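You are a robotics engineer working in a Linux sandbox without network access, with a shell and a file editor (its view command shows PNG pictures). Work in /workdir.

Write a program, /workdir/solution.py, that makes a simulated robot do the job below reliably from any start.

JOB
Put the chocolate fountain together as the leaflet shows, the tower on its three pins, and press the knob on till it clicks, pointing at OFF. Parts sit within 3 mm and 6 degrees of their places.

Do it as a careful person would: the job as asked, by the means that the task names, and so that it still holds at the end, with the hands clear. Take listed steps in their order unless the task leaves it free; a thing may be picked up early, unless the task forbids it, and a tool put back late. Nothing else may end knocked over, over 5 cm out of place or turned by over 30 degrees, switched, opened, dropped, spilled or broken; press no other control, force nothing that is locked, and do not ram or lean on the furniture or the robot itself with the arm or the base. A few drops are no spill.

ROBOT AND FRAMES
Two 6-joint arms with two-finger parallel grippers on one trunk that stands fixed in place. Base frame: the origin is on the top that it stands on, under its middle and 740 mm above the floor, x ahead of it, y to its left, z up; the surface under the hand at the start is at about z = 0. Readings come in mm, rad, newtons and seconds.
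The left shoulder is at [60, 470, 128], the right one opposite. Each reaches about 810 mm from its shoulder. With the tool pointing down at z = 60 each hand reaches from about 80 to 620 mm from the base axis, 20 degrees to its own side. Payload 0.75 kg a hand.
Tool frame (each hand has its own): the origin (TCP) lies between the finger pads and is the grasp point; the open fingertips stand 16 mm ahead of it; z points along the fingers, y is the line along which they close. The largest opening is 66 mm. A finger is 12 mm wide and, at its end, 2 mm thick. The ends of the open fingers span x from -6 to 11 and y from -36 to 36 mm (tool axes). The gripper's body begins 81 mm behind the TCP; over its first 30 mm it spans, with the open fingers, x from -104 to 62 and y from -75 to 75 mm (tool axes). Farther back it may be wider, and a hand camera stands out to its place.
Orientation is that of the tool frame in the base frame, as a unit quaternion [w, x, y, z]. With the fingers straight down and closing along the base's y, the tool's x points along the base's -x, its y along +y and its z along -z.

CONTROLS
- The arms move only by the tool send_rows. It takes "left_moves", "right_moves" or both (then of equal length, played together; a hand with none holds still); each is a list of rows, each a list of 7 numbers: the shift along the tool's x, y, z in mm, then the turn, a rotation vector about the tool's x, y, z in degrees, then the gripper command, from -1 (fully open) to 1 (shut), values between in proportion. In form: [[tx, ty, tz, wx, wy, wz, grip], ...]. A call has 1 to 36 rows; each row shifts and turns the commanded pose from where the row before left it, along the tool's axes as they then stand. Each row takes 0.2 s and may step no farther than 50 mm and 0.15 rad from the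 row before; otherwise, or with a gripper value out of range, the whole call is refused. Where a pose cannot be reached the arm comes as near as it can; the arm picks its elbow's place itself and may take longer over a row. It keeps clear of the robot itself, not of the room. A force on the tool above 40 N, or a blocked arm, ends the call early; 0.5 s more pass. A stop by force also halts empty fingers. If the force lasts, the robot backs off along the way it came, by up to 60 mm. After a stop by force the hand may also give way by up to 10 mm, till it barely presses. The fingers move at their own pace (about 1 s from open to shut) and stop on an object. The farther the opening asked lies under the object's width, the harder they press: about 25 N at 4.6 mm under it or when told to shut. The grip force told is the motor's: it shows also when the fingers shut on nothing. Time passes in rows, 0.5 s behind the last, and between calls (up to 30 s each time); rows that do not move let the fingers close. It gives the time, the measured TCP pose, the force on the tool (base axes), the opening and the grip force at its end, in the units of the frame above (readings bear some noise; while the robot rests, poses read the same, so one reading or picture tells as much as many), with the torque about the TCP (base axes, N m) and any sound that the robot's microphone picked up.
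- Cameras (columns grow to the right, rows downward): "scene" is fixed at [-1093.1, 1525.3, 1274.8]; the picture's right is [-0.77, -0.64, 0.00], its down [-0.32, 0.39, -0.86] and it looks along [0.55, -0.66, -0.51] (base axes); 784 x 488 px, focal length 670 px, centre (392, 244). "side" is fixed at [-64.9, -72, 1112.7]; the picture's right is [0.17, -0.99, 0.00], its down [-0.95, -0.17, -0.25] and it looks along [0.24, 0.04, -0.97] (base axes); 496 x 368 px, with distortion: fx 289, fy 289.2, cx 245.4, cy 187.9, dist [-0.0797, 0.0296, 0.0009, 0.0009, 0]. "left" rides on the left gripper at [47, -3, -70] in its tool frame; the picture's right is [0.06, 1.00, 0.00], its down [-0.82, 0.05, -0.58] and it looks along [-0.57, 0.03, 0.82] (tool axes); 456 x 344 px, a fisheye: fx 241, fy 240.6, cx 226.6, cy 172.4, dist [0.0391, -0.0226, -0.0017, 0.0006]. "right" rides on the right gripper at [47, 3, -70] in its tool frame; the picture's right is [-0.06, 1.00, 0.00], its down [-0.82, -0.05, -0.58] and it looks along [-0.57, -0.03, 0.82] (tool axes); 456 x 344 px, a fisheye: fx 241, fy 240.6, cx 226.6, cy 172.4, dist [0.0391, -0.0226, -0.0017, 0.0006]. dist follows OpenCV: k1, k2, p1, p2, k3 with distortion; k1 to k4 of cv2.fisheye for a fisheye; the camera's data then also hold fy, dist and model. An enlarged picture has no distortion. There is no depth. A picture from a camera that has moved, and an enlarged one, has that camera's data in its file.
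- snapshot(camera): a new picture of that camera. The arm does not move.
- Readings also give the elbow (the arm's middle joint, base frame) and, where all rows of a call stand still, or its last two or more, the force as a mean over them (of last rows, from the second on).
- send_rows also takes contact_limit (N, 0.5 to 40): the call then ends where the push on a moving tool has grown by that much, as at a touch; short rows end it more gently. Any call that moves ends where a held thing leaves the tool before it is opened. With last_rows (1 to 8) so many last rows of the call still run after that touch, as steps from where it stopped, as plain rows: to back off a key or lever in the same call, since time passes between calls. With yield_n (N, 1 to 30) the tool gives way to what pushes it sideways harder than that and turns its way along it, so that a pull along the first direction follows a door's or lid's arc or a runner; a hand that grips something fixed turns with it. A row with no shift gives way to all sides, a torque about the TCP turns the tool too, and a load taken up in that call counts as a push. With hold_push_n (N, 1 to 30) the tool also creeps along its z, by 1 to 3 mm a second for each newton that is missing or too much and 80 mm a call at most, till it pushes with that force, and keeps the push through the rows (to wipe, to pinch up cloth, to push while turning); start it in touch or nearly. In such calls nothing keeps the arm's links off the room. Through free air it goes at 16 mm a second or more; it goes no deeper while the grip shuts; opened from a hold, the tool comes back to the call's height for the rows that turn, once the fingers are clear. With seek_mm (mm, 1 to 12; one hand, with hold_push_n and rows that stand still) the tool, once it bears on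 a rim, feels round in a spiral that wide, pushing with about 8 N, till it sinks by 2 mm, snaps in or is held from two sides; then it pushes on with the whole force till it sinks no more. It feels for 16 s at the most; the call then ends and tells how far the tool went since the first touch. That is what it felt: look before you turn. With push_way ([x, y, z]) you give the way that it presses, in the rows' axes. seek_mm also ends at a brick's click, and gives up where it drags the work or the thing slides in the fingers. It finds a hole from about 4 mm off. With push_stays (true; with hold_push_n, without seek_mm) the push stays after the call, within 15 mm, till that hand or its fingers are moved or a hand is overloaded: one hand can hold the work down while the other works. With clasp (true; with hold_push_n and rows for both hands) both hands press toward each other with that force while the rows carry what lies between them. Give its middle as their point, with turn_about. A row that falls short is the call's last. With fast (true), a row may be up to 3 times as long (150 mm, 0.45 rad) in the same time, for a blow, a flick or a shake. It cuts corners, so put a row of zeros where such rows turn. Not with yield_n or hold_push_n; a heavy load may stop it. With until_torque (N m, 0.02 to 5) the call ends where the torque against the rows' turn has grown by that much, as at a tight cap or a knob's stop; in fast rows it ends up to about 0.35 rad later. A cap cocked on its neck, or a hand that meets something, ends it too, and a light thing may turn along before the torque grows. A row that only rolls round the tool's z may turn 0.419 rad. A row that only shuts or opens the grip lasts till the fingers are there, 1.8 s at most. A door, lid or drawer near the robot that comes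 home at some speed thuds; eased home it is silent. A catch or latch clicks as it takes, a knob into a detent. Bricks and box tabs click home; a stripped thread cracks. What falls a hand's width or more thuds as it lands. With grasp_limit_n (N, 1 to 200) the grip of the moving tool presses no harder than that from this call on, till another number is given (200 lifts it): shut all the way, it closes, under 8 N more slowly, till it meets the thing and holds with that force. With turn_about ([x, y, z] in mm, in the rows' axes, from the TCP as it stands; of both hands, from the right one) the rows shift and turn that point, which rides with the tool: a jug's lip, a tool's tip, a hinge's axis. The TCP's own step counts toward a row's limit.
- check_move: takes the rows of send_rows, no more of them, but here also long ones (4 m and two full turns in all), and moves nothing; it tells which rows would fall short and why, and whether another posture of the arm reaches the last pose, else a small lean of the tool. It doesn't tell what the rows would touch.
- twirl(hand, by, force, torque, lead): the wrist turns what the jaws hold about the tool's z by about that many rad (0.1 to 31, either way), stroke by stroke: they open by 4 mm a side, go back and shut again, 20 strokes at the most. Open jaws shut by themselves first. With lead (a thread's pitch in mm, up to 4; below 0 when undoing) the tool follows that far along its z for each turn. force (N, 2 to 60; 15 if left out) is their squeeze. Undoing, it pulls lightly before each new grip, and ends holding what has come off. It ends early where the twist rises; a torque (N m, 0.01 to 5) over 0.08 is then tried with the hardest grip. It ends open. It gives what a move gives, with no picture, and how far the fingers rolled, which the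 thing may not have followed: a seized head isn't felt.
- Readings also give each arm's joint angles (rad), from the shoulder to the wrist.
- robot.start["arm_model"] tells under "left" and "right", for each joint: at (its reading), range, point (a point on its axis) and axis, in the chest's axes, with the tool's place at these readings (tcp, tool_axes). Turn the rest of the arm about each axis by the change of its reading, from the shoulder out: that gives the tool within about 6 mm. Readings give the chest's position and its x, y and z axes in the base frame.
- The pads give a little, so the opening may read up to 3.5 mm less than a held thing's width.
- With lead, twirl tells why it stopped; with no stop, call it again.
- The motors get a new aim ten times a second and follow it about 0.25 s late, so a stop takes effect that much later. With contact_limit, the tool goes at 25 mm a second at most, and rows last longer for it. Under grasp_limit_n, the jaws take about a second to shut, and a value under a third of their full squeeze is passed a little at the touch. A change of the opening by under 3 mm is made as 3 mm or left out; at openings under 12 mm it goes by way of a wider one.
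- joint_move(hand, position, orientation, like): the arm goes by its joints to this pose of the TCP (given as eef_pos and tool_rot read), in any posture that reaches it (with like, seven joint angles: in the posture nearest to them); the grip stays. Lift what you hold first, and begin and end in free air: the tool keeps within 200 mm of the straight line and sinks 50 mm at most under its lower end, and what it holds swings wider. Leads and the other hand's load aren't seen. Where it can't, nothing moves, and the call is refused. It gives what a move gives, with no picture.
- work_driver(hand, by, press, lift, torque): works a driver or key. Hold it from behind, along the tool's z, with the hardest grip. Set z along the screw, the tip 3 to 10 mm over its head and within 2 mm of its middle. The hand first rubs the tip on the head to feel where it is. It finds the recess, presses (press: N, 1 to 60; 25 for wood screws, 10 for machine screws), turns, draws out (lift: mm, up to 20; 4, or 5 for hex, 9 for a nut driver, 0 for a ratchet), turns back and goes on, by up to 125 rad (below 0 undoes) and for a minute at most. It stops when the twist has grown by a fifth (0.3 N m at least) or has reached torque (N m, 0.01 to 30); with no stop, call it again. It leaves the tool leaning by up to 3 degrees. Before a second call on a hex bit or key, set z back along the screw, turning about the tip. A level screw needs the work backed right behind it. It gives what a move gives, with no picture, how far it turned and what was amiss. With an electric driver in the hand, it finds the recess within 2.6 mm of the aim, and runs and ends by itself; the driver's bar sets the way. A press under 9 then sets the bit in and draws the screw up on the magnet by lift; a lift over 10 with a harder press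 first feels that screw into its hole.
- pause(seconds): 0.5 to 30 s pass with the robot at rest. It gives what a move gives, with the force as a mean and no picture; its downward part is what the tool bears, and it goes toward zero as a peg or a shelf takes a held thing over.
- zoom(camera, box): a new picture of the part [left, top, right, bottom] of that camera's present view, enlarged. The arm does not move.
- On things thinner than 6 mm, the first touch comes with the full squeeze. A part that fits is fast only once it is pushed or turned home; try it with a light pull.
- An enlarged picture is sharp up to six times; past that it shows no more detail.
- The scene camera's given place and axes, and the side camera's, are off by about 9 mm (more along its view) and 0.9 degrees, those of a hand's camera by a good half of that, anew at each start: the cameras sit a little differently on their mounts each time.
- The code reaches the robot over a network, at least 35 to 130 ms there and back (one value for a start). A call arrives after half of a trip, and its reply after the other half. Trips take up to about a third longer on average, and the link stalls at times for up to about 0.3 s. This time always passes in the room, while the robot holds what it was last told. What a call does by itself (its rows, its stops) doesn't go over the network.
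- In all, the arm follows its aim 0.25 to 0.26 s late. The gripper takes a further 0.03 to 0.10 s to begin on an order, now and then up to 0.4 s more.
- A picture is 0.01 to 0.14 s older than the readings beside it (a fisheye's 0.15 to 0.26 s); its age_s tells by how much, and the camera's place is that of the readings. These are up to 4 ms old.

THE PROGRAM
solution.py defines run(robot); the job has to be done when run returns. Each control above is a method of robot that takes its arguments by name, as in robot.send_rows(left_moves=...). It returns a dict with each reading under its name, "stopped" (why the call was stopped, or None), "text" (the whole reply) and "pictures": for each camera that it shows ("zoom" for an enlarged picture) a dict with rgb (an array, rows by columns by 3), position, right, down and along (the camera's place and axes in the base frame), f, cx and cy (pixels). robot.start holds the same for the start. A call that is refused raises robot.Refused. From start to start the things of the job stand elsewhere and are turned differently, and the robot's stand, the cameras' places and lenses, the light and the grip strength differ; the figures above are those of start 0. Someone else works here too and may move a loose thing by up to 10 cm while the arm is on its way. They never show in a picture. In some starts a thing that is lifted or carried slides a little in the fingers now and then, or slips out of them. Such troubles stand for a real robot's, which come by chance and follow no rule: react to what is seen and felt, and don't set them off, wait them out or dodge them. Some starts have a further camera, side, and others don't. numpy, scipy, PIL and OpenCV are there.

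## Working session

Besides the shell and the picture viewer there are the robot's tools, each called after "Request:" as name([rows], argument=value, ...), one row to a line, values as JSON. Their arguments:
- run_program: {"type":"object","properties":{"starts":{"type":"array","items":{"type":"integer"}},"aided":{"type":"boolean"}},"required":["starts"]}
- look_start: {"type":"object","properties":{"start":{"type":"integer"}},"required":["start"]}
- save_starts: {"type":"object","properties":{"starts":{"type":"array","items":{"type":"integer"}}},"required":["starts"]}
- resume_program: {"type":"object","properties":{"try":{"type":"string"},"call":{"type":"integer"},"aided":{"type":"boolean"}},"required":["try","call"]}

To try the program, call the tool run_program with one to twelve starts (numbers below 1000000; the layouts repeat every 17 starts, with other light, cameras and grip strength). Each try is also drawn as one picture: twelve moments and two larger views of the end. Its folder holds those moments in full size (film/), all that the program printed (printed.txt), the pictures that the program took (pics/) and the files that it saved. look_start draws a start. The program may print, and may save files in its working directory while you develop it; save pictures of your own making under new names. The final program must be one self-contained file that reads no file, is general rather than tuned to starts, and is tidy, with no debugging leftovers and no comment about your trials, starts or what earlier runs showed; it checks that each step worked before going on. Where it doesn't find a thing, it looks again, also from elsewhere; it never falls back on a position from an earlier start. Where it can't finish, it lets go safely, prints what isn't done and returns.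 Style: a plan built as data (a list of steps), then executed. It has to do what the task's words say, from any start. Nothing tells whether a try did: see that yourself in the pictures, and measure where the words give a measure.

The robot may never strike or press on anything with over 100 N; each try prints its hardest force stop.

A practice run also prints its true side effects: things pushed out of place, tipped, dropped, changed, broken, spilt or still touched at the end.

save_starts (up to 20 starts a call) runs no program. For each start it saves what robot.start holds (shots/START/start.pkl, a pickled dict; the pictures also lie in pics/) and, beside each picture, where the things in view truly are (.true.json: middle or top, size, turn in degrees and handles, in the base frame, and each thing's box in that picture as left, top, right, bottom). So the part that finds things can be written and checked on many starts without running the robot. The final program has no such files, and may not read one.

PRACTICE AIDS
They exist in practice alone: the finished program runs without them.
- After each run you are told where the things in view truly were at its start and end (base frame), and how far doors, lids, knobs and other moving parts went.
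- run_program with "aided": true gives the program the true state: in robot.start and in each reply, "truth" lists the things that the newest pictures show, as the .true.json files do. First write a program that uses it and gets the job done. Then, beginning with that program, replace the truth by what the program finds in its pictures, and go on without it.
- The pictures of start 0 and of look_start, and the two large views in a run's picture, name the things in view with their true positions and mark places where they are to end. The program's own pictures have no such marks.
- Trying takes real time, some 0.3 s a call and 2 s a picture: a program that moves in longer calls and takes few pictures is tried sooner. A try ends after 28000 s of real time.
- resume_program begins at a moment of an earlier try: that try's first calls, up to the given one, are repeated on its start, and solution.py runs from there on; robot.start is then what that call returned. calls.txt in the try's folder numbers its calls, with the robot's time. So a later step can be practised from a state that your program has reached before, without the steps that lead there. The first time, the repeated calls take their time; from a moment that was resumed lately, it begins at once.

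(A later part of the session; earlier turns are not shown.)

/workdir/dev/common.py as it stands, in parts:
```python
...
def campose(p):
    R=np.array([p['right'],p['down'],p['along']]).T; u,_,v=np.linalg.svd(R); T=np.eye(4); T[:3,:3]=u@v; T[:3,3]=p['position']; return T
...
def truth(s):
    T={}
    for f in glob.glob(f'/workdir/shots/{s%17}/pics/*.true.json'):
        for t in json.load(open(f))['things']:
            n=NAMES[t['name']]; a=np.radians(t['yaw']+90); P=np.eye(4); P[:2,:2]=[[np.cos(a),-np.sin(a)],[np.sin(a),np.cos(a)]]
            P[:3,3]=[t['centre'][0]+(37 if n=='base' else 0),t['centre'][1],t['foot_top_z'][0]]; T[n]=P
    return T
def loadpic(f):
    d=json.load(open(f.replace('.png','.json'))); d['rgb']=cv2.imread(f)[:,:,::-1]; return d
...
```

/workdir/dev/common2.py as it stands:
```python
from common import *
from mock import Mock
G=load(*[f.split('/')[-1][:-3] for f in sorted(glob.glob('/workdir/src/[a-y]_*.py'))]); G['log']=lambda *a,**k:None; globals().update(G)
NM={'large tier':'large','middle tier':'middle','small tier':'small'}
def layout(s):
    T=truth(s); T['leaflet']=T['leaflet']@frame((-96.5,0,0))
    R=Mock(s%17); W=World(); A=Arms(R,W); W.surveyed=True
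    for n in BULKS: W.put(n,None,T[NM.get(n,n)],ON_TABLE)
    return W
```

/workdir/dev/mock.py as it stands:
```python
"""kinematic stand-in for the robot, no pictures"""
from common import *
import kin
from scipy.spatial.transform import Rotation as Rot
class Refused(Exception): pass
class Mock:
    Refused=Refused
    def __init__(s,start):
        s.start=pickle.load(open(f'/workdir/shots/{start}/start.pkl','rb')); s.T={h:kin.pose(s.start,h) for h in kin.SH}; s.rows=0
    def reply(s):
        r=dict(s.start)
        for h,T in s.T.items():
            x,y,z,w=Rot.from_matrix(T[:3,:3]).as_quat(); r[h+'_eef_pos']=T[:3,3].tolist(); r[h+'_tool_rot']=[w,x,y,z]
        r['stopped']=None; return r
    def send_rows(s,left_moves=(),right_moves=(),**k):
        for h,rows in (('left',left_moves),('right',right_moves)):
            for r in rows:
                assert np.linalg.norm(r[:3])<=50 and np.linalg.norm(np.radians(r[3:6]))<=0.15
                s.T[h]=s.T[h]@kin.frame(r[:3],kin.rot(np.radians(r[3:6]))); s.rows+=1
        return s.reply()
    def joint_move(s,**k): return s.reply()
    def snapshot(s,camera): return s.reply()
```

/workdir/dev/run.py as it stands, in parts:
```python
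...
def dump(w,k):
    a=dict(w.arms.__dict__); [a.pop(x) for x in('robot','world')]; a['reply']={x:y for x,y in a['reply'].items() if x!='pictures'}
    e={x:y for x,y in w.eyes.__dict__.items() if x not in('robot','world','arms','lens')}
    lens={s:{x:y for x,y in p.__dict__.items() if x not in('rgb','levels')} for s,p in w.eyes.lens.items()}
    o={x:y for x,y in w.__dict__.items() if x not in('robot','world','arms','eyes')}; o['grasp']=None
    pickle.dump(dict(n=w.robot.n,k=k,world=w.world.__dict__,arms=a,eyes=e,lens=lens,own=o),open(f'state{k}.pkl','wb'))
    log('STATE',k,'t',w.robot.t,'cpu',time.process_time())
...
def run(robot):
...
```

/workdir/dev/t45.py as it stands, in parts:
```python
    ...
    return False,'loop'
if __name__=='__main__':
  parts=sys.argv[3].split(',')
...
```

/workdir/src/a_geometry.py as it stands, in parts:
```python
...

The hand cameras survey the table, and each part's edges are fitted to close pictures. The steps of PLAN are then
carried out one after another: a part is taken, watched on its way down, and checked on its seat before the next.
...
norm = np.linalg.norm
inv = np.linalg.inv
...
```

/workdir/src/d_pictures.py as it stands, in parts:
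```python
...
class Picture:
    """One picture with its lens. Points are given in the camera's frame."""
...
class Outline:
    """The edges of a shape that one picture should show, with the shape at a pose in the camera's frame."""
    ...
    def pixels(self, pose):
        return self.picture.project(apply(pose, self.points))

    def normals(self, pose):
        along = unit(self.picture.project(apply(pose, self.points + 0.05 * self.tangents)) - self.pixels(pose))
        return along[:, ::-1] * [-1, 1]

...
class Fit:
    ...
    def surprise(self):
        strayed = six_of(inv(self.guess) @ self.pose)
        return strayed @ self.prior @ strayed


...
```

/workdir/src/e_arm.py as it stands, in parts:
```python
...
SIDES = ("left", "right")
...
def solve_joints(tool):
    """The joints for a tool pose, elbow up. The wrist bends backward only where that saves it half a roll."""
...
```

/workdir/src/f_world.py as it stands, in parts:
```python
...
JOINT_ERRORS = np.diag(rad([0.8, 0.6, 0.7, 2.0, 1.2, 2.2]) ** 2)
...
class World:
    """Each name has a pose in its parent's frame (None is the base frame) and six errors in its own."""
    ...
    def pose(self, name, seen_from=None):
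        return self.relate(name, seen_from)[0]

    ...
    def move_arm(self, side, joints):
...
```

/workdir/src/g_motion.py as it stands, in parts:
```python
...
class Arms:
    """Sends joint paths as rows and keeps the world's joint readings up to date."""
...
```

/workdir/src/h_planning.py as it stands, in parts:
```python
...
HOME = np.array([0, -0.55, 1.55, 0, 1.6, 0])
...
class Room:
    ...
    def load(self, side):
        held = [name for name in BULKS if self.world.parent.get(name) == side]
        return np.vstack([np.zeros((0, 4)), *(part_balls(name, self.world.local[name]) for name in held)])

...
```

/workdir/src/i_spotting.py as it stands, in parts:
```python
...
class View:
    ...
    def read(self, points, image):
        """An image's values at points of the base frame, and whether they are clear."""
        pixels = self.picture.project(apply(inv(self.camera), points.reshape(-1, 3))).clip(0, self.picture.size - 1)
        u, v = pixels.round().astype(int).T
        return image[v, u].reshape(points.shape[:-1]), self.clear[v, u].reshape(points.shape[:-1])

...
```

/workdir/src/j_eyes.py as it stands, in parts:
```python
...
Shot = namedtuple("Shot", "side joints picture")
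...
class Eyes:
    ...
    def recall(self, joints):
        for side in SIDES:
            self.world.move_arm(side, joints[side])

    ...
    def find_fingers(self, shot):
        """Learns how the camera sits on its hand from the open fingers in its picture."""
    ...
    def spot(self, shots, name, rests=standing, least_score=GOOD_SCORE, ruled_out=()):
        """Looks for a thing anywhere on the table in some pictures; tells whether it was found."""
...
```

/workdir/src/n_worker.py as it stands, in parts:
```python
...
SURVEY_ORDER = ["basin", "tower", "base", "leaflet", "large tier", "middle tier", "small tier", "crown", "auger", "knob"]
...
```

```bash
cd /workdir/dev && cat > t49.py <<'E'
"""replay the survey of a run from its saved pictures"""
from common2 import *
import os
def replay(run,verbose=False):
    s=int(run.split('start')[1]); d=f'/workdir/runs/{run}/pics/'
    R=Mock(s%17); st=R.start=dict(R.start); st['pictures']={h:loadpic(d+f'000_{h}.png') for h in SIDES}
    W=World(); A=Arms(R,W); E=Eyes(R,W,A)
    mount={h:W.local[h+' camera'].copy() for h in SIDES}
    files=sorted(f for f in os.listdir(d) if f.endswith('.png') and not f.startswith('000'))[:10]
    shots=[]
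    for k,f in enumerate(files):
        side=f[4:-4]; p=loadpic(d+f)
        W.move_arm(side,solve_joints(inv(A.shoulder[side])@campose(p)@inv(mount[side])))
        sh=Shot(side,dict(W.joints),Picture(p))
        if k%5==4: E.find_fingers(sh); W.move_arm(side,HOME.copy())
        else: shots.append(sh)
    return W,A,E,shots
if __name__=='__main__':
    G['log']=lambda *a,**k: print(*[f'{x:.2f}' if isinstance(x,float) else x for x in a])
    W,A,E,shots=replay(sys.argv[1])
    for n in SURVEY_ORDER: E.spot(shots,n); print('   ->',np.degrees(W.joint_errors['right']),np.degrees(W.joint_errors['left']))
E
python t49.py 048_start626 | grep -v "False 0.00" | cut -c1-150
```

```text
fingers right 0.82 [  2.43 -10.6    1.4    0.14   0.13  -0.13]
fingers left 0.38 [-2.2   4.62  5.85  0.02 -0.01  0.01]
spot basin standing 0.68240994 [352.15 508.29   0.  ] [0. 0. 1.]
measure basin left True 0.78 189 0.20 [-1.94 -0.13  0.03 -0.49  0.51  0.06]
measure basin left True 0.77 139 0.80 [ 6.79  0.71 -0.85 -0.5  -0.11 -0.69]
measure basin left True 0.60 57 0.50 [-3.35  0.97 -0.73 -0.23  0.17  0.6 ]
measure basin right True 0.53 195 0.90 [ 1.41 -3.52  1.99  0.16 -1.25  0.65]
measure basin right False 0.42 65 0.60 [ 1.09 -3.11 -5.34 -0.23 -0.62  0.49]
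measure basin right True 0.45 188 17.40 [ 17.93 -19.46 -51.43  -3.28  -1.76  -0.08]
   -> [-1.89 -0.12  0.01  3.53  2.5  -0.26] [-0.42 -0.03  0.09  1.11  0.31  0.39]
spot tower standing 0.7155894 [371.78 306.61   0.  ] [0. 0. 1.]
measure tower left True 0.70 131 0.30 [ 0.08 -1.04 -1.76 -0.09  0.04 -0.  ]
measure tower left True 0.72 134 1.50 [-1.19  2.57 -0.03 -0.16  0.35  0.25]
measure tower left True 0.60 140 0.30 [ 0.62  0.39 -0.52 -0.25 -0.1   0.05]
measure tower left True 0.77 98 1.40 [ 3.11  2.87 -0.31  0.07  0.16  0.29]
measure tower right True 0.69 138 1.40 [-4.43  4.28 -1.23  0.1   0.25  0.11]
measure tower right True 0.71 85 3.10 [-3.29  3.45  5.16  0.1   0.39 -0.37]
measure tower right False 0.77 15 1.20 [-4.44  1.81 -0.06  0.19  0.25  0.25]
measure tower right False 0.36 137 3.70 [-9.42 -1.2  -1.3  -0.04  0.11  0.46]
   -> [-2.41  0.23 -0.01  3.24  2.19 -1.09] [-0.36  0.13 -0.13  0.97  0.16  1.01]
spot base standing 0.62287354 [401.38 145.19   0.  ] [0. 0. 1.]
measure base left True 0.76 199 1.00 [ 3.08 -0.69 -2.09 -0.06 -0.17  2.37]
measure base left True 0.76 203 0.20 [-0.08 -0.1  -1.32  0.04  0.14 -0.06]
measure base left True 0.73 195 0.50 [ 0.61 -1.05 -0.7  -0.14  0.09 -0.03]
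measure base left True 0.74 176 0.50 [ 0.66 -0.22 -1.2   0.01  0.17  0.19]
measure base right True 0.71 139 1.30 [-0.28  4.92  0.23  0.13  0.24  0.22]
measure base right True 0.71 202 1.80 [ 2.16  4.52 -2.28  0.12 -0.01  0.47]
measure base right True 0.72 105 3.10 [-5.88  2.63 -0.74  0.34  0.35 -0.12]
measure base right True 0.67 202 19.00 [-6.62  9.38 11.77  1.03  0.13  0.53]
   -> [-1.75  0.12  0.1   2.81  1.47 -0.21] [-0.13 -0.   -0.16  1.07  0.25  1.21]
spot leaflet standing 0.89221007 [ 566. -156.    0.] [0. 0. 1.]
   -> [-1.75  0.12  0.1   2.81  1.47 -0.21] [-0.13 -0.   -0.16  1.07  0.25  1.21]
spot large tier standing 0.7154662 [122.94  76.74   0.  ] [0. 0. 1.]
measure large tier left True 0.75 108 0.00 [-0.24  1.29 -0.37  0.1  -0.07 -0.01]
measure large tier right True 0.70 59 0.80 [ 2.66 -1.45 -1.17 -0.08 -0.12 -0.  ]
measure large tier left True 0.71 105 0.20 [-0.05 -1.06 -0.57  0.12 -0.01  0.04]
measure large tier right False 0.87 8 0.60 [-2.18  0.93  0.6   0.09  0.11  0.06]
measure large tier right True 0.70 86 0.20 [ 0.17 -0.39 -1.34 -0.05 -0.12  0.04]
measure large tier left False 0.93 8 0.00 [ 0.11 -0.39  0.29 -0.03  0.01  0.02]
measure large tier right True 0.68 99 5.00 [-2.33  3.88  6.3   0.33  0.45 -0.02]
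   -> [-1.74 -0.1   0.26  2.88  1.12 -0.12] [-0.04 -0.01 -0.22  1.04  0.28  1.18]
spot middle tier standing 0.6278169 [466.75 -85.47   0.  ] [0. 0. 1.]
measure middle tier right True 0.59 90 0.30 [ 0.91 -0.64 -1.44 -0.03  0.13  0.02]
measure middle tier right False 0.59 16 0.10 [-0.39  0.66 -0.59  0.06  0.05  0.04]
measure middle tier left True 0.71 85 0.30 [-1.23 -0.64 -0.98  0.14  0.11 -0.08]
measure middle tier right False 0.59 16 0.50 [-0.31 -1.99 -1.07 -0.12  0.07 -0.09]
measure middle tier right True 0.62 74 1.90 [-0.73  3.38  2.36  0.13 -0.08  0.1 ]
measure middle tier left False 0.26 82 0.30 [-1.34 -0.75  0.14 -0.06  0.02 -0.1 ]
measure middle tier left True 0.45 83 0.60 [ 0.07 -1.48  1.95 -0.18  0.05  0.01]
   -> [-1.62 -0.05  0.31  2.76  1.01  0.04] [ 0.04 -0.03 -0.2   1.07  0.24  1.22]
spot small tier standing 0.59093934 [ 184.47 -173.2     0.  ] [0. 0. 1.]
measure small tier right True 0.52 73 0.10 [ 1.08 -1.49 -0.45 -0.03 -0.01  0.01]
measure small tier right True 0.66 72 0.50 [-1.87 -0.8  -0.15 -0.06  0.11  0.01]
measure small tier right True 0.66 73 0.70 [ 0.79  1.87 -0.38  0.06 -0.09 -0.1 ]
measure small tier right True 0.69 72 0.80 [-1.69  1.11  1.05  0.08  0.14  0.05]
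measure small tier left True 0.70 66 0.40 [-1.89  0.15 -0.28  0.07  0.02 -0.14]
measure small tier left False 0.34 69 0.30 [ 0.29 -1.02  1.15 -0.1   0.09  0.05]
   -> [-1.71 -0.01  0.29  2.84  0.88 -0.06] [ 0.11 -0.05 -0.2   1.07  0.23  1.19]
spot crown standing 0.5973383 [ 470.71 -216.18    0.  ] [0. 0. 1.]
measure crown right True 0.73 59 0.10 [ 0.11  4.2  -0.46  0.05  0.02  0.02]
measure crown right True 0.77 64 0.20 [-0.09  0.72 -1.25  0.06  0.2   0.04]
measure crown left True 0.78 69 0.80 [ 0.95 -1.61  1.88 -0.17 -0.06  0.02]
measure crown left False 0.06 66 0.30 [ 1.    1.06 -0.97  0.08  0.04  0.08]
measure crown left True 0.56 60 0.60 [ 1.12 -1.29  2.03 -0.15  0.04  0.07]
   -> [-1.63 -0.06  0.27  2.77  0.99  0.04] [ 0.09  0.01 -0.25  1.08  0.24  1.2 ]
spot auger standing 0.91487074 [540.93 203.98  12.  ] [0. 0. 1.]
   -> [-1.63 -0.06  0.27  2.77  0.99  0.04] [ 0.09  0.01 -0.25  1.08  0.24  1.2 ]
spot knob standing 0.8756749 [226.7  183.29   0.  ] [0. 0. 1.]
measure knob left True 0.82 25 0.00 [ 0.35 -0.78 -0.03 -0.02 -0.01 -0.  ]
measure knob left True 0.91 27 0.10 [ 0.17 -0.86 -0.04 -0.04  0.01  0.01]
measure knob left False 0.80 11 0.10 [-0.04  0.6  -0.22  0.03 -0.01 -0.02]
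measure knob right True 0.83 25 0.10 [-0.85 -0.06 -0.    0.    0.03  0.04]
measure knob right False 0.39 17 0.10 [ 1.05  0.03  0.18  0.   -0.06 -0.05]
measure knob right True 0.66 25 1.60 [-2.18  1.88  2.95  0.24  0.12  0.11]
   -> [-1.6  -0.12  0.28  2.75  0.97  0.08] [ 0.09  0.01 -0.26  1.07  0.25  1.19]
```

```bash
cd /workdir/dev && python - <<'E'
s=open('t49.py').read()
s=s.replace("""st=R.start=dict(R.start); st['pictures']={h:loadpic(d+f'000_{h}.png') for h in SIDES}
    W=World(); A=Arms(R,W); E=Eyes(R,W,A)""","""W=World(); A=Arms(R,W); E=Eyes(R,W,A)""")
open('t49.py','w').write(s)
E
python t49.py 048_start626 | grep -v "False 0.00" | cut -c1-150
```

```text
fingers right 0.81 [ 0.54 -5.12  1.54  0.18  0.11 -0.18]
fingers left 0.90 [-1.13  3.32 -1.04  0.21  0.01 -0.26]
spot basin standing 0.6815956 [352.75 505.13   0.  ] [0. 0. 1.]
measure basin left True 0.78 139 0.30 [ 3.96  2.11 -1.24 -0.52  0.35 -0.71]
measure basin left True 0.78 189 0.60 [-4.24 -0.9   0.3  -0.31  0.34 -0.08]
measure basin left True 0.60 57 0.20 [-1.99  0.55 -0.09 -0.01  0.17  0.42]
measure basin right False 0.40 182 11.20 [-56.05  68.46 105.85   8.04   1.96   2.71]
measure basin right True 0.44 112 16.20 [   8.24  -75.59 -137.14   -9.83    0.44   -0.52]
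measure basin right False 0.46 195 27.10 [-11.54 -39.03 -88.55  -4.25   7.56  -3.88]
measure basin right True 0.47 189 17.80 [ 14.68 -30.09 -50.35  -3.77  -5.34   1.7 ]
   -> [-1.47 -0.56 -0.99 10.96 -0.35  4.27] [-0.35 -0.05  0.19  0.7   0.38 -0.04]
spot tower standing 0.7085877 [370.7  307.14   0.  ] [0. 0. 1.]
measure tower left True 0.70 131 0.30 [ 1.14 -0.98 -1.65 -0.09  0.09 -0.05]
measure tower left True 0.72 134 1.70 [-1.21  2.76  0.26 -0.12  0.37  0.16]
measure tower left True 0.81 95 0.30 [ 0.79 -0.69  0.38 -0.3  -0.12  0.11]
measure tower left True 0.76 100 1.80 [-0.28  3.03 -1.7   0.1   0.3   0.13]
measure tower right False 0.31 137 4.10 [12.63  8.88 13.62  0.7  -2.12  0.89]
measure tower right False 0.29 136 18.00 [34.83 12.83  2.74  0.81 -2.76  1.12]
measure tower right True 0.63 25 1.30 [ 5.6   8.11 11.74  0.76 -0.86  0.43]
measure tower right False 0.22 137 3.50 [ 1.14 -4.24 -7.22 -0.51 -0.42 -0.06]
   -> [-1.27 -0.62 -0.81 11.18 -0.01  5.51] [-0.21  0.33 -0.01  0.91  0.08  0.23]
spot base standing 0.47328603 [404.96 148.24   0.  ] [0. 0. 1.]
measure base left True 0.75 198 1.30 [ 3.49 -0.98 -2.43  0.03 -0.15  3.  ]
measure base left True 0.82 167 0.40 [ 0.92 -0.84 -0.45 -0.12 -0.03 -0.08]
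measure base left True 0.79 196 0.50 [-0.25 -0.13 -1.68  0.03  0.2   0.1 ]
measure base left True 0.74 175 0.80 [ 0.19 -1.46 -0.82 -0.08  0.14  0.17]
measure base right False 0.17 187 5.00 [14.45 11.4  -0.57  0.47 -0.41  1.24]
measure base right False 0.24 201 8.40 [-15.97 -16.44  -3.97  -0.77   1.28  -1.68]
measure base right False 0.22 96 4.90 [ 8.92  9.78  1.82  0.18 -0.11  0.84]
measure base right False 0.19 198 9.50 [11.66  7.21  7.95  0.69 -0.34  1.02]
   -> [-1.28 -0.62 -0.8  11.18 -0.    5.55] [-0.34  0.26 -0.13  0.94  0.15  0.21]
spot leaflet standing 0.6445859 [800. 102.   0.] [0. 0. 1.]
   -> [-1.28 -0.62 -0.8  11.18 -0.    5.55] [-0.34  0.26 -0.13  0.94  0.15  0.21]
spot large tier standing 0.39882597 [125.34  70.59   0.  ] [0. 0. 1.]
   -> [-1.28 -0.62 -0.8  11.18 -0.    5.55] [-0.34  0.26 -0.13  0.94  0.15  0.21]
spot middle tier standing 0.32307184 [470.44 -94.65   0.  ] [0. 0. 1.]
   -> [-1.28 -0.62 -0.8  11.18 -0.    5.55] [-0.34  0.26 -0.13  0.94  0.15  0.21]
spot small tier standing 0.48871702 [ 129.19 -102.48    0.  ] [0. 0. 1.]
measure small tier right True 0.65 73 0.10 [ 0.36 -2.05 -1.35  0.06  0.1   0.01]
measure small tier right True 0.55 74 1.50 [-4.91 -0.4   1.06  0.13  0.14  0.18]
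measure small tier right False 0.31 68 2.30 [-0.64  5.    0.83 -0.03  0.13 -0.38]
measure small tier right False 0.26 65 4.00 [ 2.88  6.36  4.06  0.19  0.41 -0.49]
measure small tier left False 0.33 70 8.80 [-26.47   3.92   1.48  -0.03   0.26  -2.11]
measure small tier left False 0.26 68 5.50 [14.69 -9.58  3.55 -0.37 -0.06  1.3 ]
   -> [-1.2  -0.65 -0.84 11.48 -0.01  5.93] [-0.3   0.27 -0.13  0.94  0.14  0.2 ]
spot crown standing 0.40278867 [ 420.78 -160.91    0.  ] [0. 0. 1.]
   -> [-1.2  -0.65 -0.84 11.48 -0.01  5.93] [-0.3   0.27 -0.13  0.94  0.14  0.2 ]
spot auger standing 0.59840536 [538.69 202.74  12.  ] [0. 0. 1.]
   -> [-1.2  -0.65 -0.84 11.48 -0.01  5.93] [-0.3   0.27 -0.13  0.94  0.14  0.2 ]
spot knob standing 0.5432758 [227.42 176.15   0.  ] [0. 0. 1.]
measure knob left True 0.91 27 0.00 [ 0.2   0.31 -0.04 -0.02  0.01  0.  ]
measure knob left True 0.82 25 0.00 [ 0.06  0.23 -0.11 -0.   -0.01  0.01]
measure knob left False 0.80 11 0.10 [ 0.31  0.46 -0.25  0.03 -0.03  0.01]
measure knob right False 0.19 25 0.20 [ 0.25  2.17  0.58  0.11 -0.01  0.04]
measure knob right False 0.26 25 0.00 [ 0.21  0.71  0.08  0.02 -0.    0.01]
measure knob right False 0.36 25 0.30 [-2.51 -2.38 -0.72 -0.11 -0.07  0.06]
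   -> [-1.2  -0.65 -0.84 11.48 -0.01  5.93] [-0.31  0.27 -0.14  0.94  0.15  0.21]
```

```bash
cd /workdir/dev && ls -d ../runs/* | wc -l && cat > t50.py <<'E'
"""statistics of the survey's fits"""
from t49 import *
runs=[]
for r in sorted(os.listdir('/workdir/runs')):
    d=f'/workdir/runs/{r}/pics'
    if int(r[:3])<20 or not os.path.isdir(d): continue
    f=sorted(x for x in os.listdir(d) if x.endswith('.png') and not x.startswith('000'))[:10]
    if [x[4:-4] for x in f]==['right']*5+['left']*5 and int(f[0][:3])<10 and int(f[-1][:3])<32: runs.append(r)
if __name__=='__main__':
  out=[]
  for r in runs[int(sys.argv[1])::2]:
    W,A,E,shots=replay(r); rec=[]
    def log(*a,fit=None,**k):
        if a[0]=='measure' and fit.count: rec.append((a[1],a[2],a[3],fit,dict(W.joints)))
    G['log']=log
    found=[E.spot(shots,n) for n in SURVEY_ORDER]
    now=dict(W.joints)
    for n,side,good,fit,j in rec:
        E.recall(j); P=W.pose(n,side+' camera'); o=Outline(fit.picture,fit.shape,fit.pose,fit.others)
        if len(o.points)<3: continue
        off=np.abs(((o.pixels(P)-o.pixels(fit.pose))*o.normals(fit.pose)).sum(1)).mean()
        out.append((r,n,side,good,fit.match,fit.count,fit.surprise(),norm(P[:3,3]),norm(W.pose(n)[:2,3]-W.pose(side)[:2,3]),off))
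    T=truth(int(r.split('start')[1]))
    err=[norm(W.pose(n)[:2,3]-T[NM.get(n,n)][:2,3]) if ok else -1 for n,ok in zip(SURVEY_ORDER,found) if n!='leaflet']
    print(r,np.round(err).astype(int),np.degrees(W.joint_errors['right']).round(1),flush=True)
  pickle.dump(out,open(f'/tmp/t50_{sys.argv[1]}.pkl','wb'))
E
python -c "
from t50 import runs; print(len(runs))"; export OMP_NUM_THREADS=1 OPENBLAS_NUM_THREADS=1; (python t50.py 0 > /tmp/t50_0.txt 2>&1 &) ; timeout 560 python t50.py 1 > /tmp/t50_1.txt 2>&1; sleep 8; cat /tmp/t50_?.txt | sort
```

```text
139
102
022_start204 [3 2 2 4 3 3 4 3 2] [ 0.1  0.1 -0.1 -2.   1.3  2.6]
022_start206 [2 3 2 1 2 2 2 3 3] [-0.3 -0.1 -0.4  1.8  0.7 -2.2]
022_start212 [ 2  5  4  6  6 10  7  6  4] [ 0.1  0.2 -0.1 -1.7  2.4 -0. ]
024_start205 [4 3 4 4 4 6 3 8 7] [-0.3 -0.  -0.   0.1  1.   2.1]
024_start208 [3 6 3 2 4 1 5 5 5] [-0.5 -0.2 -0.5  1.8  1.1  0.5]
024_start209 [3 5 4 2 2 2 1 6 4] [ 0.3  0.  -0.5 -1.   1.   2.1]
024_start210 [3 5 2 3 6 4 7 3 2] [ 0.5  0.3 -0.3 -2.2  1.2  3.2]
024_start211 [ 9 11 11 12 14 13 15  8  9] [ 0.1 -0.1 -0.6  0.8 -3.2  0.7]
024_start213 [2 3 2 2 1 3 1 5 3] [ 0.  -0.1 -0.3  1.4  0.6  2.1]
024_start214 [4 4 2 2 4 2 1 2 2] [-0.6 -0.1 -0.4  1.   0.2 -0.3]
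024_start215 [3 4 3 3 5 1 5 1 2] [ 0.5 -0.  -0.7 -2.   1.   3.3]
025_start222 [5 4 4 4 5 6 4 7 6] [ 0.4  0.2 -0.2  0.   1.2  3.1]
025_start224 [3 4 3 2 3 1 0 5 3] [-0.3 -0.3 -0.6  3.2 -0.   0.6]
028_start233 [1 4 3 3 5 4 5 5 2] [ 0.2 -0.1 -0.4 -0.1 -1.3 -1. ]
028_start234 [3 6 5 3 6 7 5 6 2] [-0.4  0.1 -0.  -0.2  1.4 -2.9]
028_start235 [1 1 2 4 2 8 3 6 4] [-0.6 -0.   0.1  2.3  1.5  0.6]
028_start236 [ 5  5  5  5  6  1  6 10  5] [-0.6  0.4 -0.5  2.4  1.6 -0.1]
028_start237 [2 2 1 2 3 4 2 4 2] [ 0.3 -0.1 -0.3 -1.5  0.6  0.9]
028_start241 [1 2 1 1 2 1 2 4 1] [-0.3 -0.3 -0.7  3.1  0.   1.2]
029_start300 [4 4 4 4 6 2 6 1 3] [ 0.3  0.1 -0.5 -2.1  0.6  2.8]
029_start301 [1 5 4 4 6 4 6 6 2] [ 0.1 -0.  -0.3 -0.1 -1.5 -1.2]
029_start302 [2 4 3 3 4 5 6 3 1] [-0.2  0.1  0.  -0.3  1.3 -2.9]
029_start303 [3 3 3 5 3 6 3 8 4] [-0.7 -0.1 -0.2  2.1  1.4  1. ]
029_start304 [ 5  4  4  4  4  3  4 12  4] [-0.6  0.1 -0.1  2.4  1.3 -0.2]
029_start305 [1 4 2 2 4 3 4 2 1] [ 0.2  0.  -0.3 -1.4  0.4  0.4]
029_start306 [3 2 3 5 3 4 5 5 3] [ 0.4  0.1 -0.1 -2.2  1.4  2.5]
029_start307 [6 4 5 5 5 6 5 6 6] [-0.1 -0.2  0.2  0.1  1.2  2.6]
029_start308 [1 1 0 1 2 3 4 3 1] [-0.4 -0.2 -0.5  2.   0.9 -2.5]
029_start309 [2 3 2 1 3 1 1 5 2] [-0.3 -0.2 -0.6  3.1 -0.1  1.1]
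029_start310 [2 4 2 1 3 1 3 1 3] [-0.5 -0.2 -0.4  1.9  1.   0.2]
029_start311 [2 3 2 2 1 3 1 4 3] [ 0.3  0.1 -0.3 -1.   1.   2.1]
030_start309 [1 3 2 1 2 1 1 5 2] [-0.3 -0.3 -0.5  3.1 -0.1  1.1]
030_start310 [1 6 3 2 4 5 4 3 4] [-0.2 -0.1 -0.6  1.8  1.1  0.7]
030_start312 [2 3 2 4 6 4 6 5 1] [ 0.5 -0.1  0.1 -2.   0.9  3. ]
030_start313 [ 7 10 10 10 12 11 13  7  8] [ 0.  -0.1 -0.6  0.8 -3.2  0.6]
030_start314 [ 1  3  3  5  5  8 -1  5  4] [ 0.3  0.4 -0.3 -1.9  2.4 -0.4]
030_start315 [2 5 3 1 4 5 4 6 4] [-0.2  0.1 -0.6  1.5  0.3  1.3]
030_start316 [3 4 2 1 3 2 1 1 2] [-0.3 -0.2 -0.2  0.7  0.3 -0.4]
030_start320 [2 2 2 4 3 6 4 5 3] [-0.7 -0.2 -0.1  2.1  1.4  0.7]
031_start310 [1 5 2 2 4 2 4 1 3] [-0.8 -0.  -0.5  2.   0.9  0. ]
031_start314 [ 1  5  4  6  6  8 -1  6  4] [ 0.2  0.1  0.1 -1.7  2.2 -0.2]
031_start316 [3 4 2 1 4 1 1 1 2] [-0.2 -0.2 -0.2  0.6  0.3 -0.3]
031_start320 [1 2 2 5 3 7 4 6 4] [-0.8 -0.2 -0.1  2.2  1.4  0.6]
032_start400 [2 5 2 2 1 1 2 5 3] [-0.2 -0.1 -0.3  1.5  0.3  1.6]
032_start401 [5 5 3 2 4 3 3 4 2] [-0.2 -0.1 -0.4  0.6  0.4 -0.3]
032_start402 [2 2 2 3 4 4 5 3 1] [ 0.4 -0.1 -0.3 -2.1  0.7  3.1]
032_start403 [1 4 3 2 5 3 5 7 1] [ 0.6  0.  -0.5 -0.3 -1.2 -0.5]
032_start404 [3 5 4 3 6 5 6 5 2] [ 0.   0.  -0.1 -0.4  1.7 -2.6]
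032_start405 [3 2 2 4 2 5 2 7 3] [-0.8 -0.1 -0.3  2.2  1.3  1. ]
032_start406 [4 4 4 3 4 3 5 7 3] [-0.7 -0.  -0.2  2.4  1.6 -0.2]
032_start407 [3 1 2 3 1 4 2 4 3] [ 0.4  0.1 -0.4 -1.6  0.6  0.7]
032_start408 [4 2 3 4 3 5 5 5 3] [ 0.3  0.1 -0.2 -2.1  1.4  2.8]
033_start409 [4 4 4 5 5 6 5 6 6] [-0.3 -0.1  0.   0.1  1.2  2.2]
033_start410 [3 3 2 1 2 2 1 4 2] [-0.1 -0.2 -0.5  1.9  1.1 -2.1]
033_start411 [2 3 2 1 3 2 2 4 2] [-0.3 -0.2 -0.5  3.1 -0.2  0.8]
033_start412 [2 5 3 2 4 1 5 1 4] [-0.8 -0.  -0.4  2.   0.9  0.3]
033_start413 [3 5 3 2 1 3 1 6 4] [ 0.5  0.1 -0.5 -1.2  1.2  2.7]
033_start414 [3 5 2 3 5 2 5 5 2] [ 0.1  0.1 -0.1 -1.9  1.   2.7]
033_start415 [ 7  9 10 10 12 12 13  7  8] [ 0.1 -0.  -0.6  0.7 -3.2  0.6]
033_start416 [3 5 5 6 7 9 8 6 3] [ 0.2  0.2 -0.1 -1.7  2.3  0. ]
035_start428 [2 3 3 2 2 1 1 5 3] [-0.1 -0.3 -0.4  3.  -0.3  1. ]
035_start445 [1 2 1 0 2 1 1 4 1] [-0.3 -0.1 -0.5  3.2 -0.3  0.8]
035_start462 [2 3 3 2 3 1 1 5 2] [-0.3 -0.1 -0.5  3.1 -0.2  0.6]
035_start479 [1 2 2 1 3 1 1 3 1] [-0.3 -0.2 -0.6  3.3 -0.   0.8]
035_start496 [2 3 2 2 4 1 1 4 2] [-0.3 -0.1 -0.6  3.1 -0.1  0.8]
036_start417 [2 4 3 3 3 3 0 6 3] [ 0.1 -0.  -0.5  1.2  0.7  2.1]
036_start418 [3 4 2 3 5 2 3 2 2] [-0.3 -0.  -0.4  0.7  0.4 -0.2]
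036_start419 [3 3 4 3 5 0 5 2 2] [ 0.1  0.2 -0.8 -1.9  0.9  2.9]
036_start420 [1 4 3 2 4 3 4 7 1] [ 0.6  0.  -0.7 -0.5 -1.  -0.7]
037_start417 [2 4 3 3 2 2 1 6 3] [ 0.1  0.  -0.5  1.2  0.6  2. ]
037_start418 [4 4 2 2 5 1 2 2 3] [-0.3 -0.1 -0.4  0.8  0.4 -0.1]
037_start420 [1 5 3 2 4 4 5 8 1] [ 0.8  0.1 -0.9 -0.6 -0.9 -0.5]
037_start421 [2 3 3 3 4 4 5 4 1] [-0.2  0.1 -0.  -0.2  1.4 -2.8]
038_start513 [2 3 2 1 3 2 2 4 2] [-0.3 -0.2 -0.6  3.2 -0.3  0.8]
038_start530 [2 3 2 2 2 1 1 4 2] [-0.3 -0.1 -0.7  3.2 -0.3  1.1]
038_start547 [2 3 3 2 4 2 2 4 2] [-0.3 -0.1 -0.5  3.3 -0.3  0.9]
039_start15 [7 6 5 5 6 4 6 9 4] [-0.8  0.1 -0.1  2.6  1.4 -0.5]
040_start15 [7 6 5 5 6 5 6 9 5] [-0.8  0.1 -0.1  2.6  1.5 -0.4]
041_start530 [3 4 3 3 3 2 0 5 3] [-0.  -0.1 -0.6  3.2 -0.5  1.6]
041_start564 [3 4 3 2 3 0 0 5 3] [-0.3 -0.2 -0.5  3.2 -0.3  0.7]
041_start581 [1 2 2 1 1 1 1 4 1] [-0.4 -0.3 -0.5  3.3 -0.1  0.8]
041_start598 [3 4 3 2 3 1 0 6 3] [-0.2 -0.3 -0.5  3.1 -0.1  1.2]
042_start600 [2 4 2 1 1 3 1 4 3] [ 0.3  0.4 -1.  -1.2  1.1  2.3]
045_start564 [3 4 3 2 2 0 1 5 3] [-0.2 -0.2 -0.4  3.1 -0.3  0.8]
045_start581 [1 2 1 1 1 1 1 4 1] [-0.4 -0.2 -0.5  3.2 -0.1  0.8]
045_start615 [2 3 2 0 2 1 1 3 2] [-0.5 -0.2 -0.6  3.2 -0.3  0.8]
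047_start603 [1 4 2 5 5 7 6 3 3] [ 0.2  0.1 -0.  -1.6  2.3 -0. ]
047_start605 [2 3 1 1 3 2 2 1 1] [-0.6  0.  -0.5  0.7  0.2 -0.5]
047_start609 [2 1 2 3 4 5 4 5 3] [-0.7 -0.3 -0.1  2.1  1.5  1. ]
048_start621 [3 4 3 2 1 2 2 6 4] [-0.2 -0.2 -0.3  1.4  0.3  1.6]
048_start622 [5 5 3 2 4 3 3 2 3] [-0.4 -0.  -0.3  0.9  0.  -0.3]
048_start623 [2 3 3 3 5 2 5 1 3] [ 0.1 -0.1 -0.6 -1.7  0.7  2.7]
048_start624 [1 2 2 3 4 3 5 7 1] [ 0.5  0.1 -0.6 -0.3 -1.2 -0.5]
048_start625 [4 6 5 3 6 5 7 5 3] [-0.2  0.2 -0.2 -0.4  1.6 -2.6]
048_start626 [ 6  4  4 -1 -1 95 -1  8  5] [-1.2 -0.6 -0.8 11.5 -0.   5.9]
048_start627 [ 7  7  6  6  7  5  7 11  6] [-0.7  0.1 -0.1  2.6  1.5 -0.1]
048_start628 [3 1 1 2 2 3 2 3 3] [ 0.2  0.1 -0.3 -1.5  0.5  0.8]
048_start629 [5 3 4 5 3 3 6 6 5] [ 0.5  0.   0.  -2.1  1.2  2.6]
048_start630 [8 6 6 6 7 7 6 7 7] [-0.  -0.2  0.1 -0.   1.3  2.5]
048_start631 [1 1 0 1 1 2 3 3 1] [-0.6 -0.2 -0.4  2.   0.8 -2.4]
048_start632 [2 3 2 1 3 1 2 5 2] [-0.3 -0.4 -0.6  3.1  0.   0.9]
049_start626 [2 2 2 3 2 4 2 5 3] [-0.8 -0.1 -0.2  2.1  1.3  0.7]
```

```bash
cd /workdir/dev && python - <<'E'
import pickle,numpy as np
D=[x for k in (0,1) for x in pickle.load(open(f'/tmp/t50_{k}.pkl','rb')) if x[0]!='048_start626' and x[5]>=20]
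A=np.array([x[3:] for x in D],float); good,match,count,sur,dist,slant,off=A.T
bad=off>2.0
print(len(A),'accepted',good.sum(),'accepted bad',(bad&(good>0)).sum())
for lo,hi in zip([0.3,.43,.47,.5,.53,.56,.6,.65,.7],[.43,.47,.5,.53,.56,.6,.65,.7,1]):
    m=(match>=lo)&(match<hi); print('match',lo,hi,m.sum(),(m&bad).sum())
for lo,hi in zip([0,2,4,6,9,12,18],[2,4,6,9,12,18,25]):
    m=(sur>=lo)&(sur<hi)&(good>0); print('sur',lo,hi,m.sum(),(m&bad).sum())
for lo in range(0,900,100):
    m=(slant>=lo)&(slant<lo+100)&(good>0); print('slant',lo,m.sum(),(m&bad).sum(),np.round(np.percentile(match[m],[5,50]),2) if m.any() else '')
for x in sorted([x for x in D if x[3] and x[-1]>2],key=lambda x:-x[-1])[:50]: print(x[:3],np.round(x[4:],2))
E
```

```text
4533 accepted 4511.0 accepted bad 7
match 0.3 0.43 21 10
match 0.43 0.47 41 3
match 0.47 0.5 58 1
match 0.5 0.53 59 0
match 0.53 0.56 91 0
match 0.56 0.6 201 1
match 0.6 0.65 399 0
match 0.65 0.7 727 3
match 0.7 1 2936 0
sur 0 2 4325 6
sur 2 4 146 0
sur 4 6 22 0
sur 6 9 12 0
sur 9 12 4 0
sur 12 18 1 1
sur 18 25 1 0
slant 0 385 0 [0.46 0.72]
slant 100 852 5 [0.54 0.74]
slant 200 1052 0 [0.6  0.74]
slant 300 725 0 [0.61 0.74]
slant 400 573 0 [0.6  0.74]
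slant 500 349 0 [0.63 0.74]
slant 600 332 0 [0.58 0.71]
slant 700 95 1 [0.46 0.66]
slant 800 122 0 [0.55 0.68]
('028_start235', 'basin', 'right') [4.5000e-01 1.8800e+02 1.3580e+01 1.0670e+03 9.4421e+02 4.3700e+00]
('028_start236', 'basin', 'left') [  0.57  27.     0.91 428.35 173.72   2.75]
('028_start236', 'basin', 'right') [4.5000e-01 2.0000e+01 6.1000e-01 8.5286e+02 7.2739e+02 2.5300e+00]
('048_start630', 'basin', 'left') [  0.67  45.     0.97 421.59 164.4    2.28]
('029_start310', 'basin', 'left') [  0.65  25.     1.33 417.36 149.87   2.24]
('033_start410', 'basin', 'left') [  0.66  36.     0.98 414.23 150.03   2.17]
('048_start627', 'basin', 'left') [  0.48  35.     0.52 425.59 173.83   2.1 ]
```

```bash
cd /workdir && python - <<'E'
import re,glob,numpy as np
rows=[]
for f in sorted(glob.glob('runs/0[2-4]*/log.txt')):
    if int(f[5:8])<24: continue
    for l in open(f):
        m=re.match(r'(\d+) (?:\. )?measure (.+?) (left|right) (True|False) ([\d.]+) (\d+) ([\d.]+) .*#(\d+)',l)
        if m: rows.append((f[5:-8],m[2],m[3],m[4]=='True',float(m[5]),int(m[6]),float(m[7]),m[8]))
print(len(rows),sum(r[3] for r in rows))
for k in (0.005,0.01):
    lost=[r for r in rows if r[3] and r[4]-k*r[6]<=0.43]
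    print(k,len(lost))
for r in lost[:80]: print(r)
E
```

```text
17780 15051
0.005 12
0.01 34
('025_start224', 'knob', 'right', True, 0.53, 82, 10.3, '263')
('026_start224', 'knob', 'right', True, 0.51, 78, 11.0, '34')
('030_start316', 'crown', 'left', True, 0.45, 64, 8.3, '243')
('030_start316', 'crown', 'left', True, 0.46, 71, 4.6, '253')
('036_start418', 'knob', 'left', True, 0.46, 261, 5.8, '274')
('036_start420', 'tower', 'right', True, 0.48, 142, 13.9, '238')
('037_start420', 'auger', 'right', True, 0.63, 227, 22.1, '66')
('038_start547', 'knob', 'left', True, 0.51, 278, 8.9, '249')
('043_start600', 'middle tier', 'left', True, 0.44, 87, 1.0, '124')
('043_start600', 'crown', 'left', True, 0.45, 59, 18.6, '198')
('043_start600', 'crown', 'left', True, 0.47, 39, 12.5, '202')
('043_start600', 'crown', 'left', True, 0.48, 40, 5.7, '204')
('043_start600', 'crown', 'left', True, 0.43, 431, 23.7, '241')
('043_start600', 'crown', 'left', True, 0.47, 426, 22.4, '242')
('043_start600', 'crown', 'left', True, 0.55, 416, 12.7, '243')
('044_start598', 'small tier', 'right', True, 0.44, 77, 1.7, '13')
('044_start598', 'small tier', 'right', True, 0.44, 77, 1.6, '22')
('044_start598', 'small tier', 'right', True, 0.44, 77, 1.5, '34')
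('044_start598', 'small tier', 'right', True, 0.46, 63, 8.1, '46')
('044_start598', 'small tier', 'right', True, 0.44, 76, 2.3, '100')
('044_start598', 'small tier', 'right', True, 0.44, 70, 1.3, '103')
('044_start598', 'small tier', 'left', True, 0.46, 62, 16.2, '118')
('044_start598', 'small tier', 'left', True, 0.44, 62, 2.5, '177')
('044_start598', 'small tier', 'right', True, 0.44, 68, 1.1, '188')
('044_start598', 'small tier', 'right', True, 0.45, 76, 2.5, '218')
('044_start598', 'small tier', 'right', True, 0.44, 68, 1.0, '223')
('044_start598', 'small tier', 'right', True, 0.44, 68, 1.0, '259')
('044_start598', 'small tier', 'right', True, 0.45, 76, 2.4, '292')
('044_start598', 'small tier', 'left', True, 0.44, 64, 5.0, '330')
('044_start598', 'small tier', 'right', True, 0.44, 50, 1.2, '340')
('044_start598', 'small tier', 'right', True, 0.48, 63, 13.3, '379')
('044_start598', 'small tier', 'right', True, 0.46, 76, 3.4, '390')
('044_start598', 'small tier', 'left', True, 0.49, 58, 6.3, '497')
('044_start598', 'small tier', 'right', True, 0.46, 77, 3.2, '512')
```

```bash
cd /workdir/dev && cat > t51.py <<'E'
"""stress test of the survey: other arm errors, worse pictures"""
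from common2 import *
import os
from t50 import runs
def replay(run,rng,scale):
    s=int(run.split('start')[1]); d=f'/workdir/runs/{run}/pics/'
    R=Mock(s%17); W=World(); A=Arms(R,W); E=Eyes(R,W,A)
    mount={h:W.local[h+' camera'].copy() for h in SIDES}
    delta={h:scale*rng.normal(size=6)*np.sqrt(np.diag(JOINT_ERRORS)) for h in SIDES}
    files=sorted(f for f in os.listdir(d) if f.endswith('.png') and not f.startswith('000'))[:10]
    shots=[]; gain=rng.uniform(0.6,1.2)*rng.uniform(0.93,1.07,3); blur=rng.uniform(0.1,1.0); grain=rng.uniform(0,4)
    for k,f in enumerate(files):
        side=f[4:-4]; p=loadpic(d+f)
        p['rgb']=np.clip(cv2.GaussianBlur(p['rgb'].astype(np.float32),(0,0),blur)*gain+rng.normal(size=p['rgb'].shape)*grain,0,255).astype(np.uint8)
        W.move_arm(side,solve_joints(inv(A.shoulder[side])@campose(p)@inv(mount[side]))+delta[side])
        sh=Shot(side,dict(W.joints),Picture(p))
        if k%5==4: E.find_fingers(sh); W.move_arm(side,HOME.copy())
        else: shots.append(sh)
    return W,A,E,shots
def survey(E,shots):
    return [E.spot(shots,n) for n in SURVEY_ORDER]
if __name__=='__main__':
  part,scale=int(sys.argv[1]),float(sys.argv[2]); which=range(part,len(runs),2) if len(sys.argv)<4 else [int(a) for a in sys.argv[3:]]
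  if len(sys.argv)==4: G['log']=lambda *a,**k: print(*[f'{x:.2f}' if isinstance(x,float) else x for x in a])
  for k in which:
    r=runs[k]; W,A,E,shots=replay(r,np.random.default_rng(k),scale)
    found=survey(E,shots); T=truth(int(r.split('start')[1]))
    err=np.array([norm(W.pose(n)[:2,3]-T[NM.get(n,n)][:2,3]) if ok else -1 for n,ok in zip(SURVEY_ORDER,found)])
    print(k,r,np.round(err).astype(int),'BAD' if np.delete(err,3).max()>25 or err[3]>40 else 'miss' if err.min()<0 else '',flush=True)
E
export OMP_NUM_THREADS=1 OPENBLAS_NUM_THREADS=1; (python t51.py 0 0.8 > /tmp/t51a_0.txt 2>&1 &) ; timeout 570 python t51.py 1 0.8 > /tmp/t51a_1.txt 2>&1; sleep 8; cat /tmp/t51a_?.txt | wc -l; cat /tmp/t51a_?.txt | sort -n | grep -E "BAD|miss|Error"
```

```text
102
0 022_start204 [ 2  1  2 95  3  2  1  3  3  2] BAD
1 022_start206 [ 3  3  2 93  2  1  1  1  5  3] BAD
2 022_start212 [  4   6   6 104   8   8  12   8   7   6] BAD
3 024_start205 [ 4  3  4 94  3  4  5  2  8  7] BAD
4 024_start208 [ 3  8  4 84  2  5  2  6  3  6] BAD
5 024_start209 [ 3  6  4 96  2  2  2  1  6  4] BAD
6 024_start210 [ 4  5  3 91  3  5  4  7  2  2] BAD
7 024_start211 [ 9 11 11 82 12 14 14 15  8  9] BAD
8 024_start213 [ 4  3  3 89  2  3  5  6  3  1] BAD
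9 024_start214 [ 4  4  2 91  2  4  2  2  2  2] BAD
10 024_start215 [ 4  5  3 91  3  5  1  6  2  3] BAD
11 025_start222 [  6   5   5 100   5   5   7   4   7   7] BAD
12 025_start224 [ 4  5  4 92  2  4  1  1  7  3] BAD
13 028_start233 [ 4  9  6 85  4  7  4  7 10  3] BAD
14 028_start234 [  8  10   9 101   7  10  11  10  10   6] BAD
15 028_start235 [ 5  6 -1 99 10 -1 33 38  2  8] BAD
16 028_start236 [ 9  8  8 98  7  7  2  7 11  7] BAD
17 028_start237 [ 1  2  1 93  3  5  3  4  3  1] BAD
18 028_start241 [ 2  4  2 92  0  2  3  1  6  2] BAD
19 029_start300 [ 2  3  3 91  3  5  2  5  1  2] BAD
20 029_start301 [ 1  5  4 91  4  6  3  6  7  2] BAD
21 029_start302 [-1  6  4 88  1  7  3  5  1  3] BAD
22 029_start303 [ 16  20  -1 102 293  39 203  23  32  19] BAD
23 029_start304 [-1  5  4 98  4  5  3  5 11  4] BAD
24 029_start305 [ 1  5  2 87  2  4  3  4  3  0] BAD
25 029_start306 [  6   5   5 101   6   5   6   7   7   5] BAD
26 029_start307 [  7   6   6 100   5   6   6   5   8   7] BAD
27 029_start308 [ 2  3  1 93  1  2  3  3  4  2] BAD
28 029_start309 [ 1  2  2 92  2  2  2  2  5  2] BAD
29 029_start310 [ 1  5  2 90  1  4  4  3  1  4] BAD
30 029_start311 [ 1  2  1 96  1  1  1  1  2  2] BAD
31 030_start309 [ 3  4  3 98  2  2  3  2  6  3] BAD
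32 030_start310 [ 3  9  5 90  4  7  6  6  6  7] BAD
33 030_start312 [ 4  5  4 91  5  7  4  7  7  2] BAD
34 030_start313 [ 6 10 10 82 10 12 12 13  7  8] BAD
35 030_start314 [ 1  3  3 98  5  5  8 -1  4  4] BAD
36 030_start315 [ 3  5  3 95  1  3  5  3  6  4] BAD
37 030_start316 [ 4  4  2 90  1  4  1  1  1  3] BAD
38 030_start320 [ 1  1  1 93  3  1  4  3  4  2] BAD
39 031_start310 [ 5  4  2 90  2  5  5  4  2  2] BAD
40 031_start314 [  3   6   4 104   5   6  10  -1   6   3] BAD
41 031_start316 [ 4  6  3 97  1  4  5  2  2  3] BAD
42 031_start320 [ 0  0  1 93  3  2  5  3  4  2] BAD
43 032_start400 [ 1  2  0 89  2  1  2  3  3  1] BAD
44 032_start401 [ 4  4  2 91  1  3  2  1  2  1] BAD
45 032_start402 [ 2  3  3 85  3  5  3  6  2  2] BAD
46 032_start403 [ 1  3  3 91  2  4  2  4  6  1] BAD
47 032_start404 [  8  10   8 101   6  10   9  10   9   5] BAD
48 032_start405 [  6   7  -1  88 322  -1 232  48  13   7] BAD
49 032_start406 [ -1  -1  -1  54  -1  -1  35  25 518  54] BAD
50 032_start407 [ 6  3  3 99  3  1  5  2  6  4] BAD
51 032_start408 [ 3  1  2 95  3  2  4  3  5  2] BAD
52 033_start409 [  4   4   4 100   5   6   6   5   6   6] BAD
53 033_start410 [ 3  2  1 99  2  1  3  3  5  1] BAD
54 033_start411 [ 4  4  3 92  2  3  2  2  4  4] BAD
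55 033_start412 [-1 18 10 72  9 12  8 13 10 15] BAD
56 033_start413 [ 4  7  5 90  4  3  5  3  8  5] BAD
57 033_start414 [-1 -1  4 85  4  6  1  6  6  4] BAD
58 033_start415 [ 8 10  9 82 10 12 11 13  7  9] BAD
59 033_start416 [ 4  6  6 98  7  9 10 10  7  4] BAD
60 035_start428 [ 1  2  2 92  2  1  1  2  4  2] BAD
61 035_start445 [ 1  1  1 92  1  1  2  2  4  0] BAD
62 035_start462 [ 1  1  1 92  0  2  1  1  3  1] BAD
63 035_start479 [ 1  2  2 92  1  3  0  1  4  1] BAD
64 035_start496 [ 3  3  3 92  2  4  2  1  4  3] BAD
65 036_start417 [ 3  3  3 95  3  3  4  3  5  3] BAD
66 036_start418 [ 5  5  3 91  3  6  3  4  3  3] BAD
67 036_start419 [ 2  3  3 91  3  5  4  5  1  2] BAD
68 036_start420 [ 4  8  5 85  2  6  2  5 10  3] BAD
69 037_start417 [ 2  3  2 95  2  2  3  1  6  3] BAD
70 037_start418 [ 2  3  1 91  2  4  1  2  2  1] BAD
71 037_start420 [ 1  4  2 85  2  4  3  4  7  1] BAD
72 037_start421 [  5   7   6 101   5   6   6   7   7   4] BAD
73 038_start513 [ 1  3  1 92  1  3  2  2  4  1] BAD
74 038_start530 [ 1  2  2 92  1  2  0  1  4  2] BAD
75 038_start547 [ 2  4  3 92  2  4  2  2  5  2] BAD
76 039_start15 [ 9 10  8 98  7  7  5  6 12  6] BAD
77 040_start15 [-1 -1 10 98  8  8  6  7 11  7] BAD
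78 041_start530 [ 2  3  3 92  2  3  2  1  5  3] BAD
79 041_start564 [ 4  6  4 92  3  4  0  1  6  4] BAD
80 041_start581 [ 1  2  1 92  1  1  1  2  3  1] BAD
81 041_start598 [ 4  5  4 92  2  4  1  1  7  3] BAD
82 042_start600 [ 3  4  2 90  1  1  3  2  4  3] BAD
83 045_start564 [ 2  2  2 92  1  2  0  1  3  2] BAD
84 045_start581 [ 2  1  1 92  1  2  0  1  1  2] BAD
85 045_start615 [ 1  3  2 92  0  2  1  1  3  2] BAD
86 047_start603 [ 2  6  3 98  5  5 10  7  4  3] BAD
87 047_start605 [-1  6  3 85  3  6  3  4  3  3] BAD
88 047_start609 [ 2  2  2 93  2  5  4  5  3  2] BAD
89 048_start621 [ 4  6  4 95  3  2  2  1  8  5] BAD
90 048_start622 [ 4  5  3 91  3  5  3  4  1  3] BAD
91 048_start623 [ 2  3  3 91  3  5  2  5  1  2] BAD
92 048_start624 [ 5  4  4 92  5  6  4  5  5  3] BAD
93 048_start625 [ 3  5  3 94  2  5  4  5  3  2] BAD
94 048_start626 [  4   3  -1 364 314  -1  -1  -1  13   2] BAD
95 048_start627 [-1  6  6 98  6  7  5  8  9  6] BAD
96 048_start628 [ 4  4  4 94  5  5  6  5  4  3] BAD
97 048_start629 [  6   4   5 101   7   5   5   7   6   6] BAD
98 048_start630 [  4   5   5 100   5   6   6   6   6   6] BAD
99 048_start631 [ 2  2  2 93  2  4  3  5  2  1] BAD
100 048_start632 [ 2  2  2 92  2  3  0  1  3  1] BAD
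101 049_start626 [ 2  2  2 93  2  2  4  2  4  3] BAD
```

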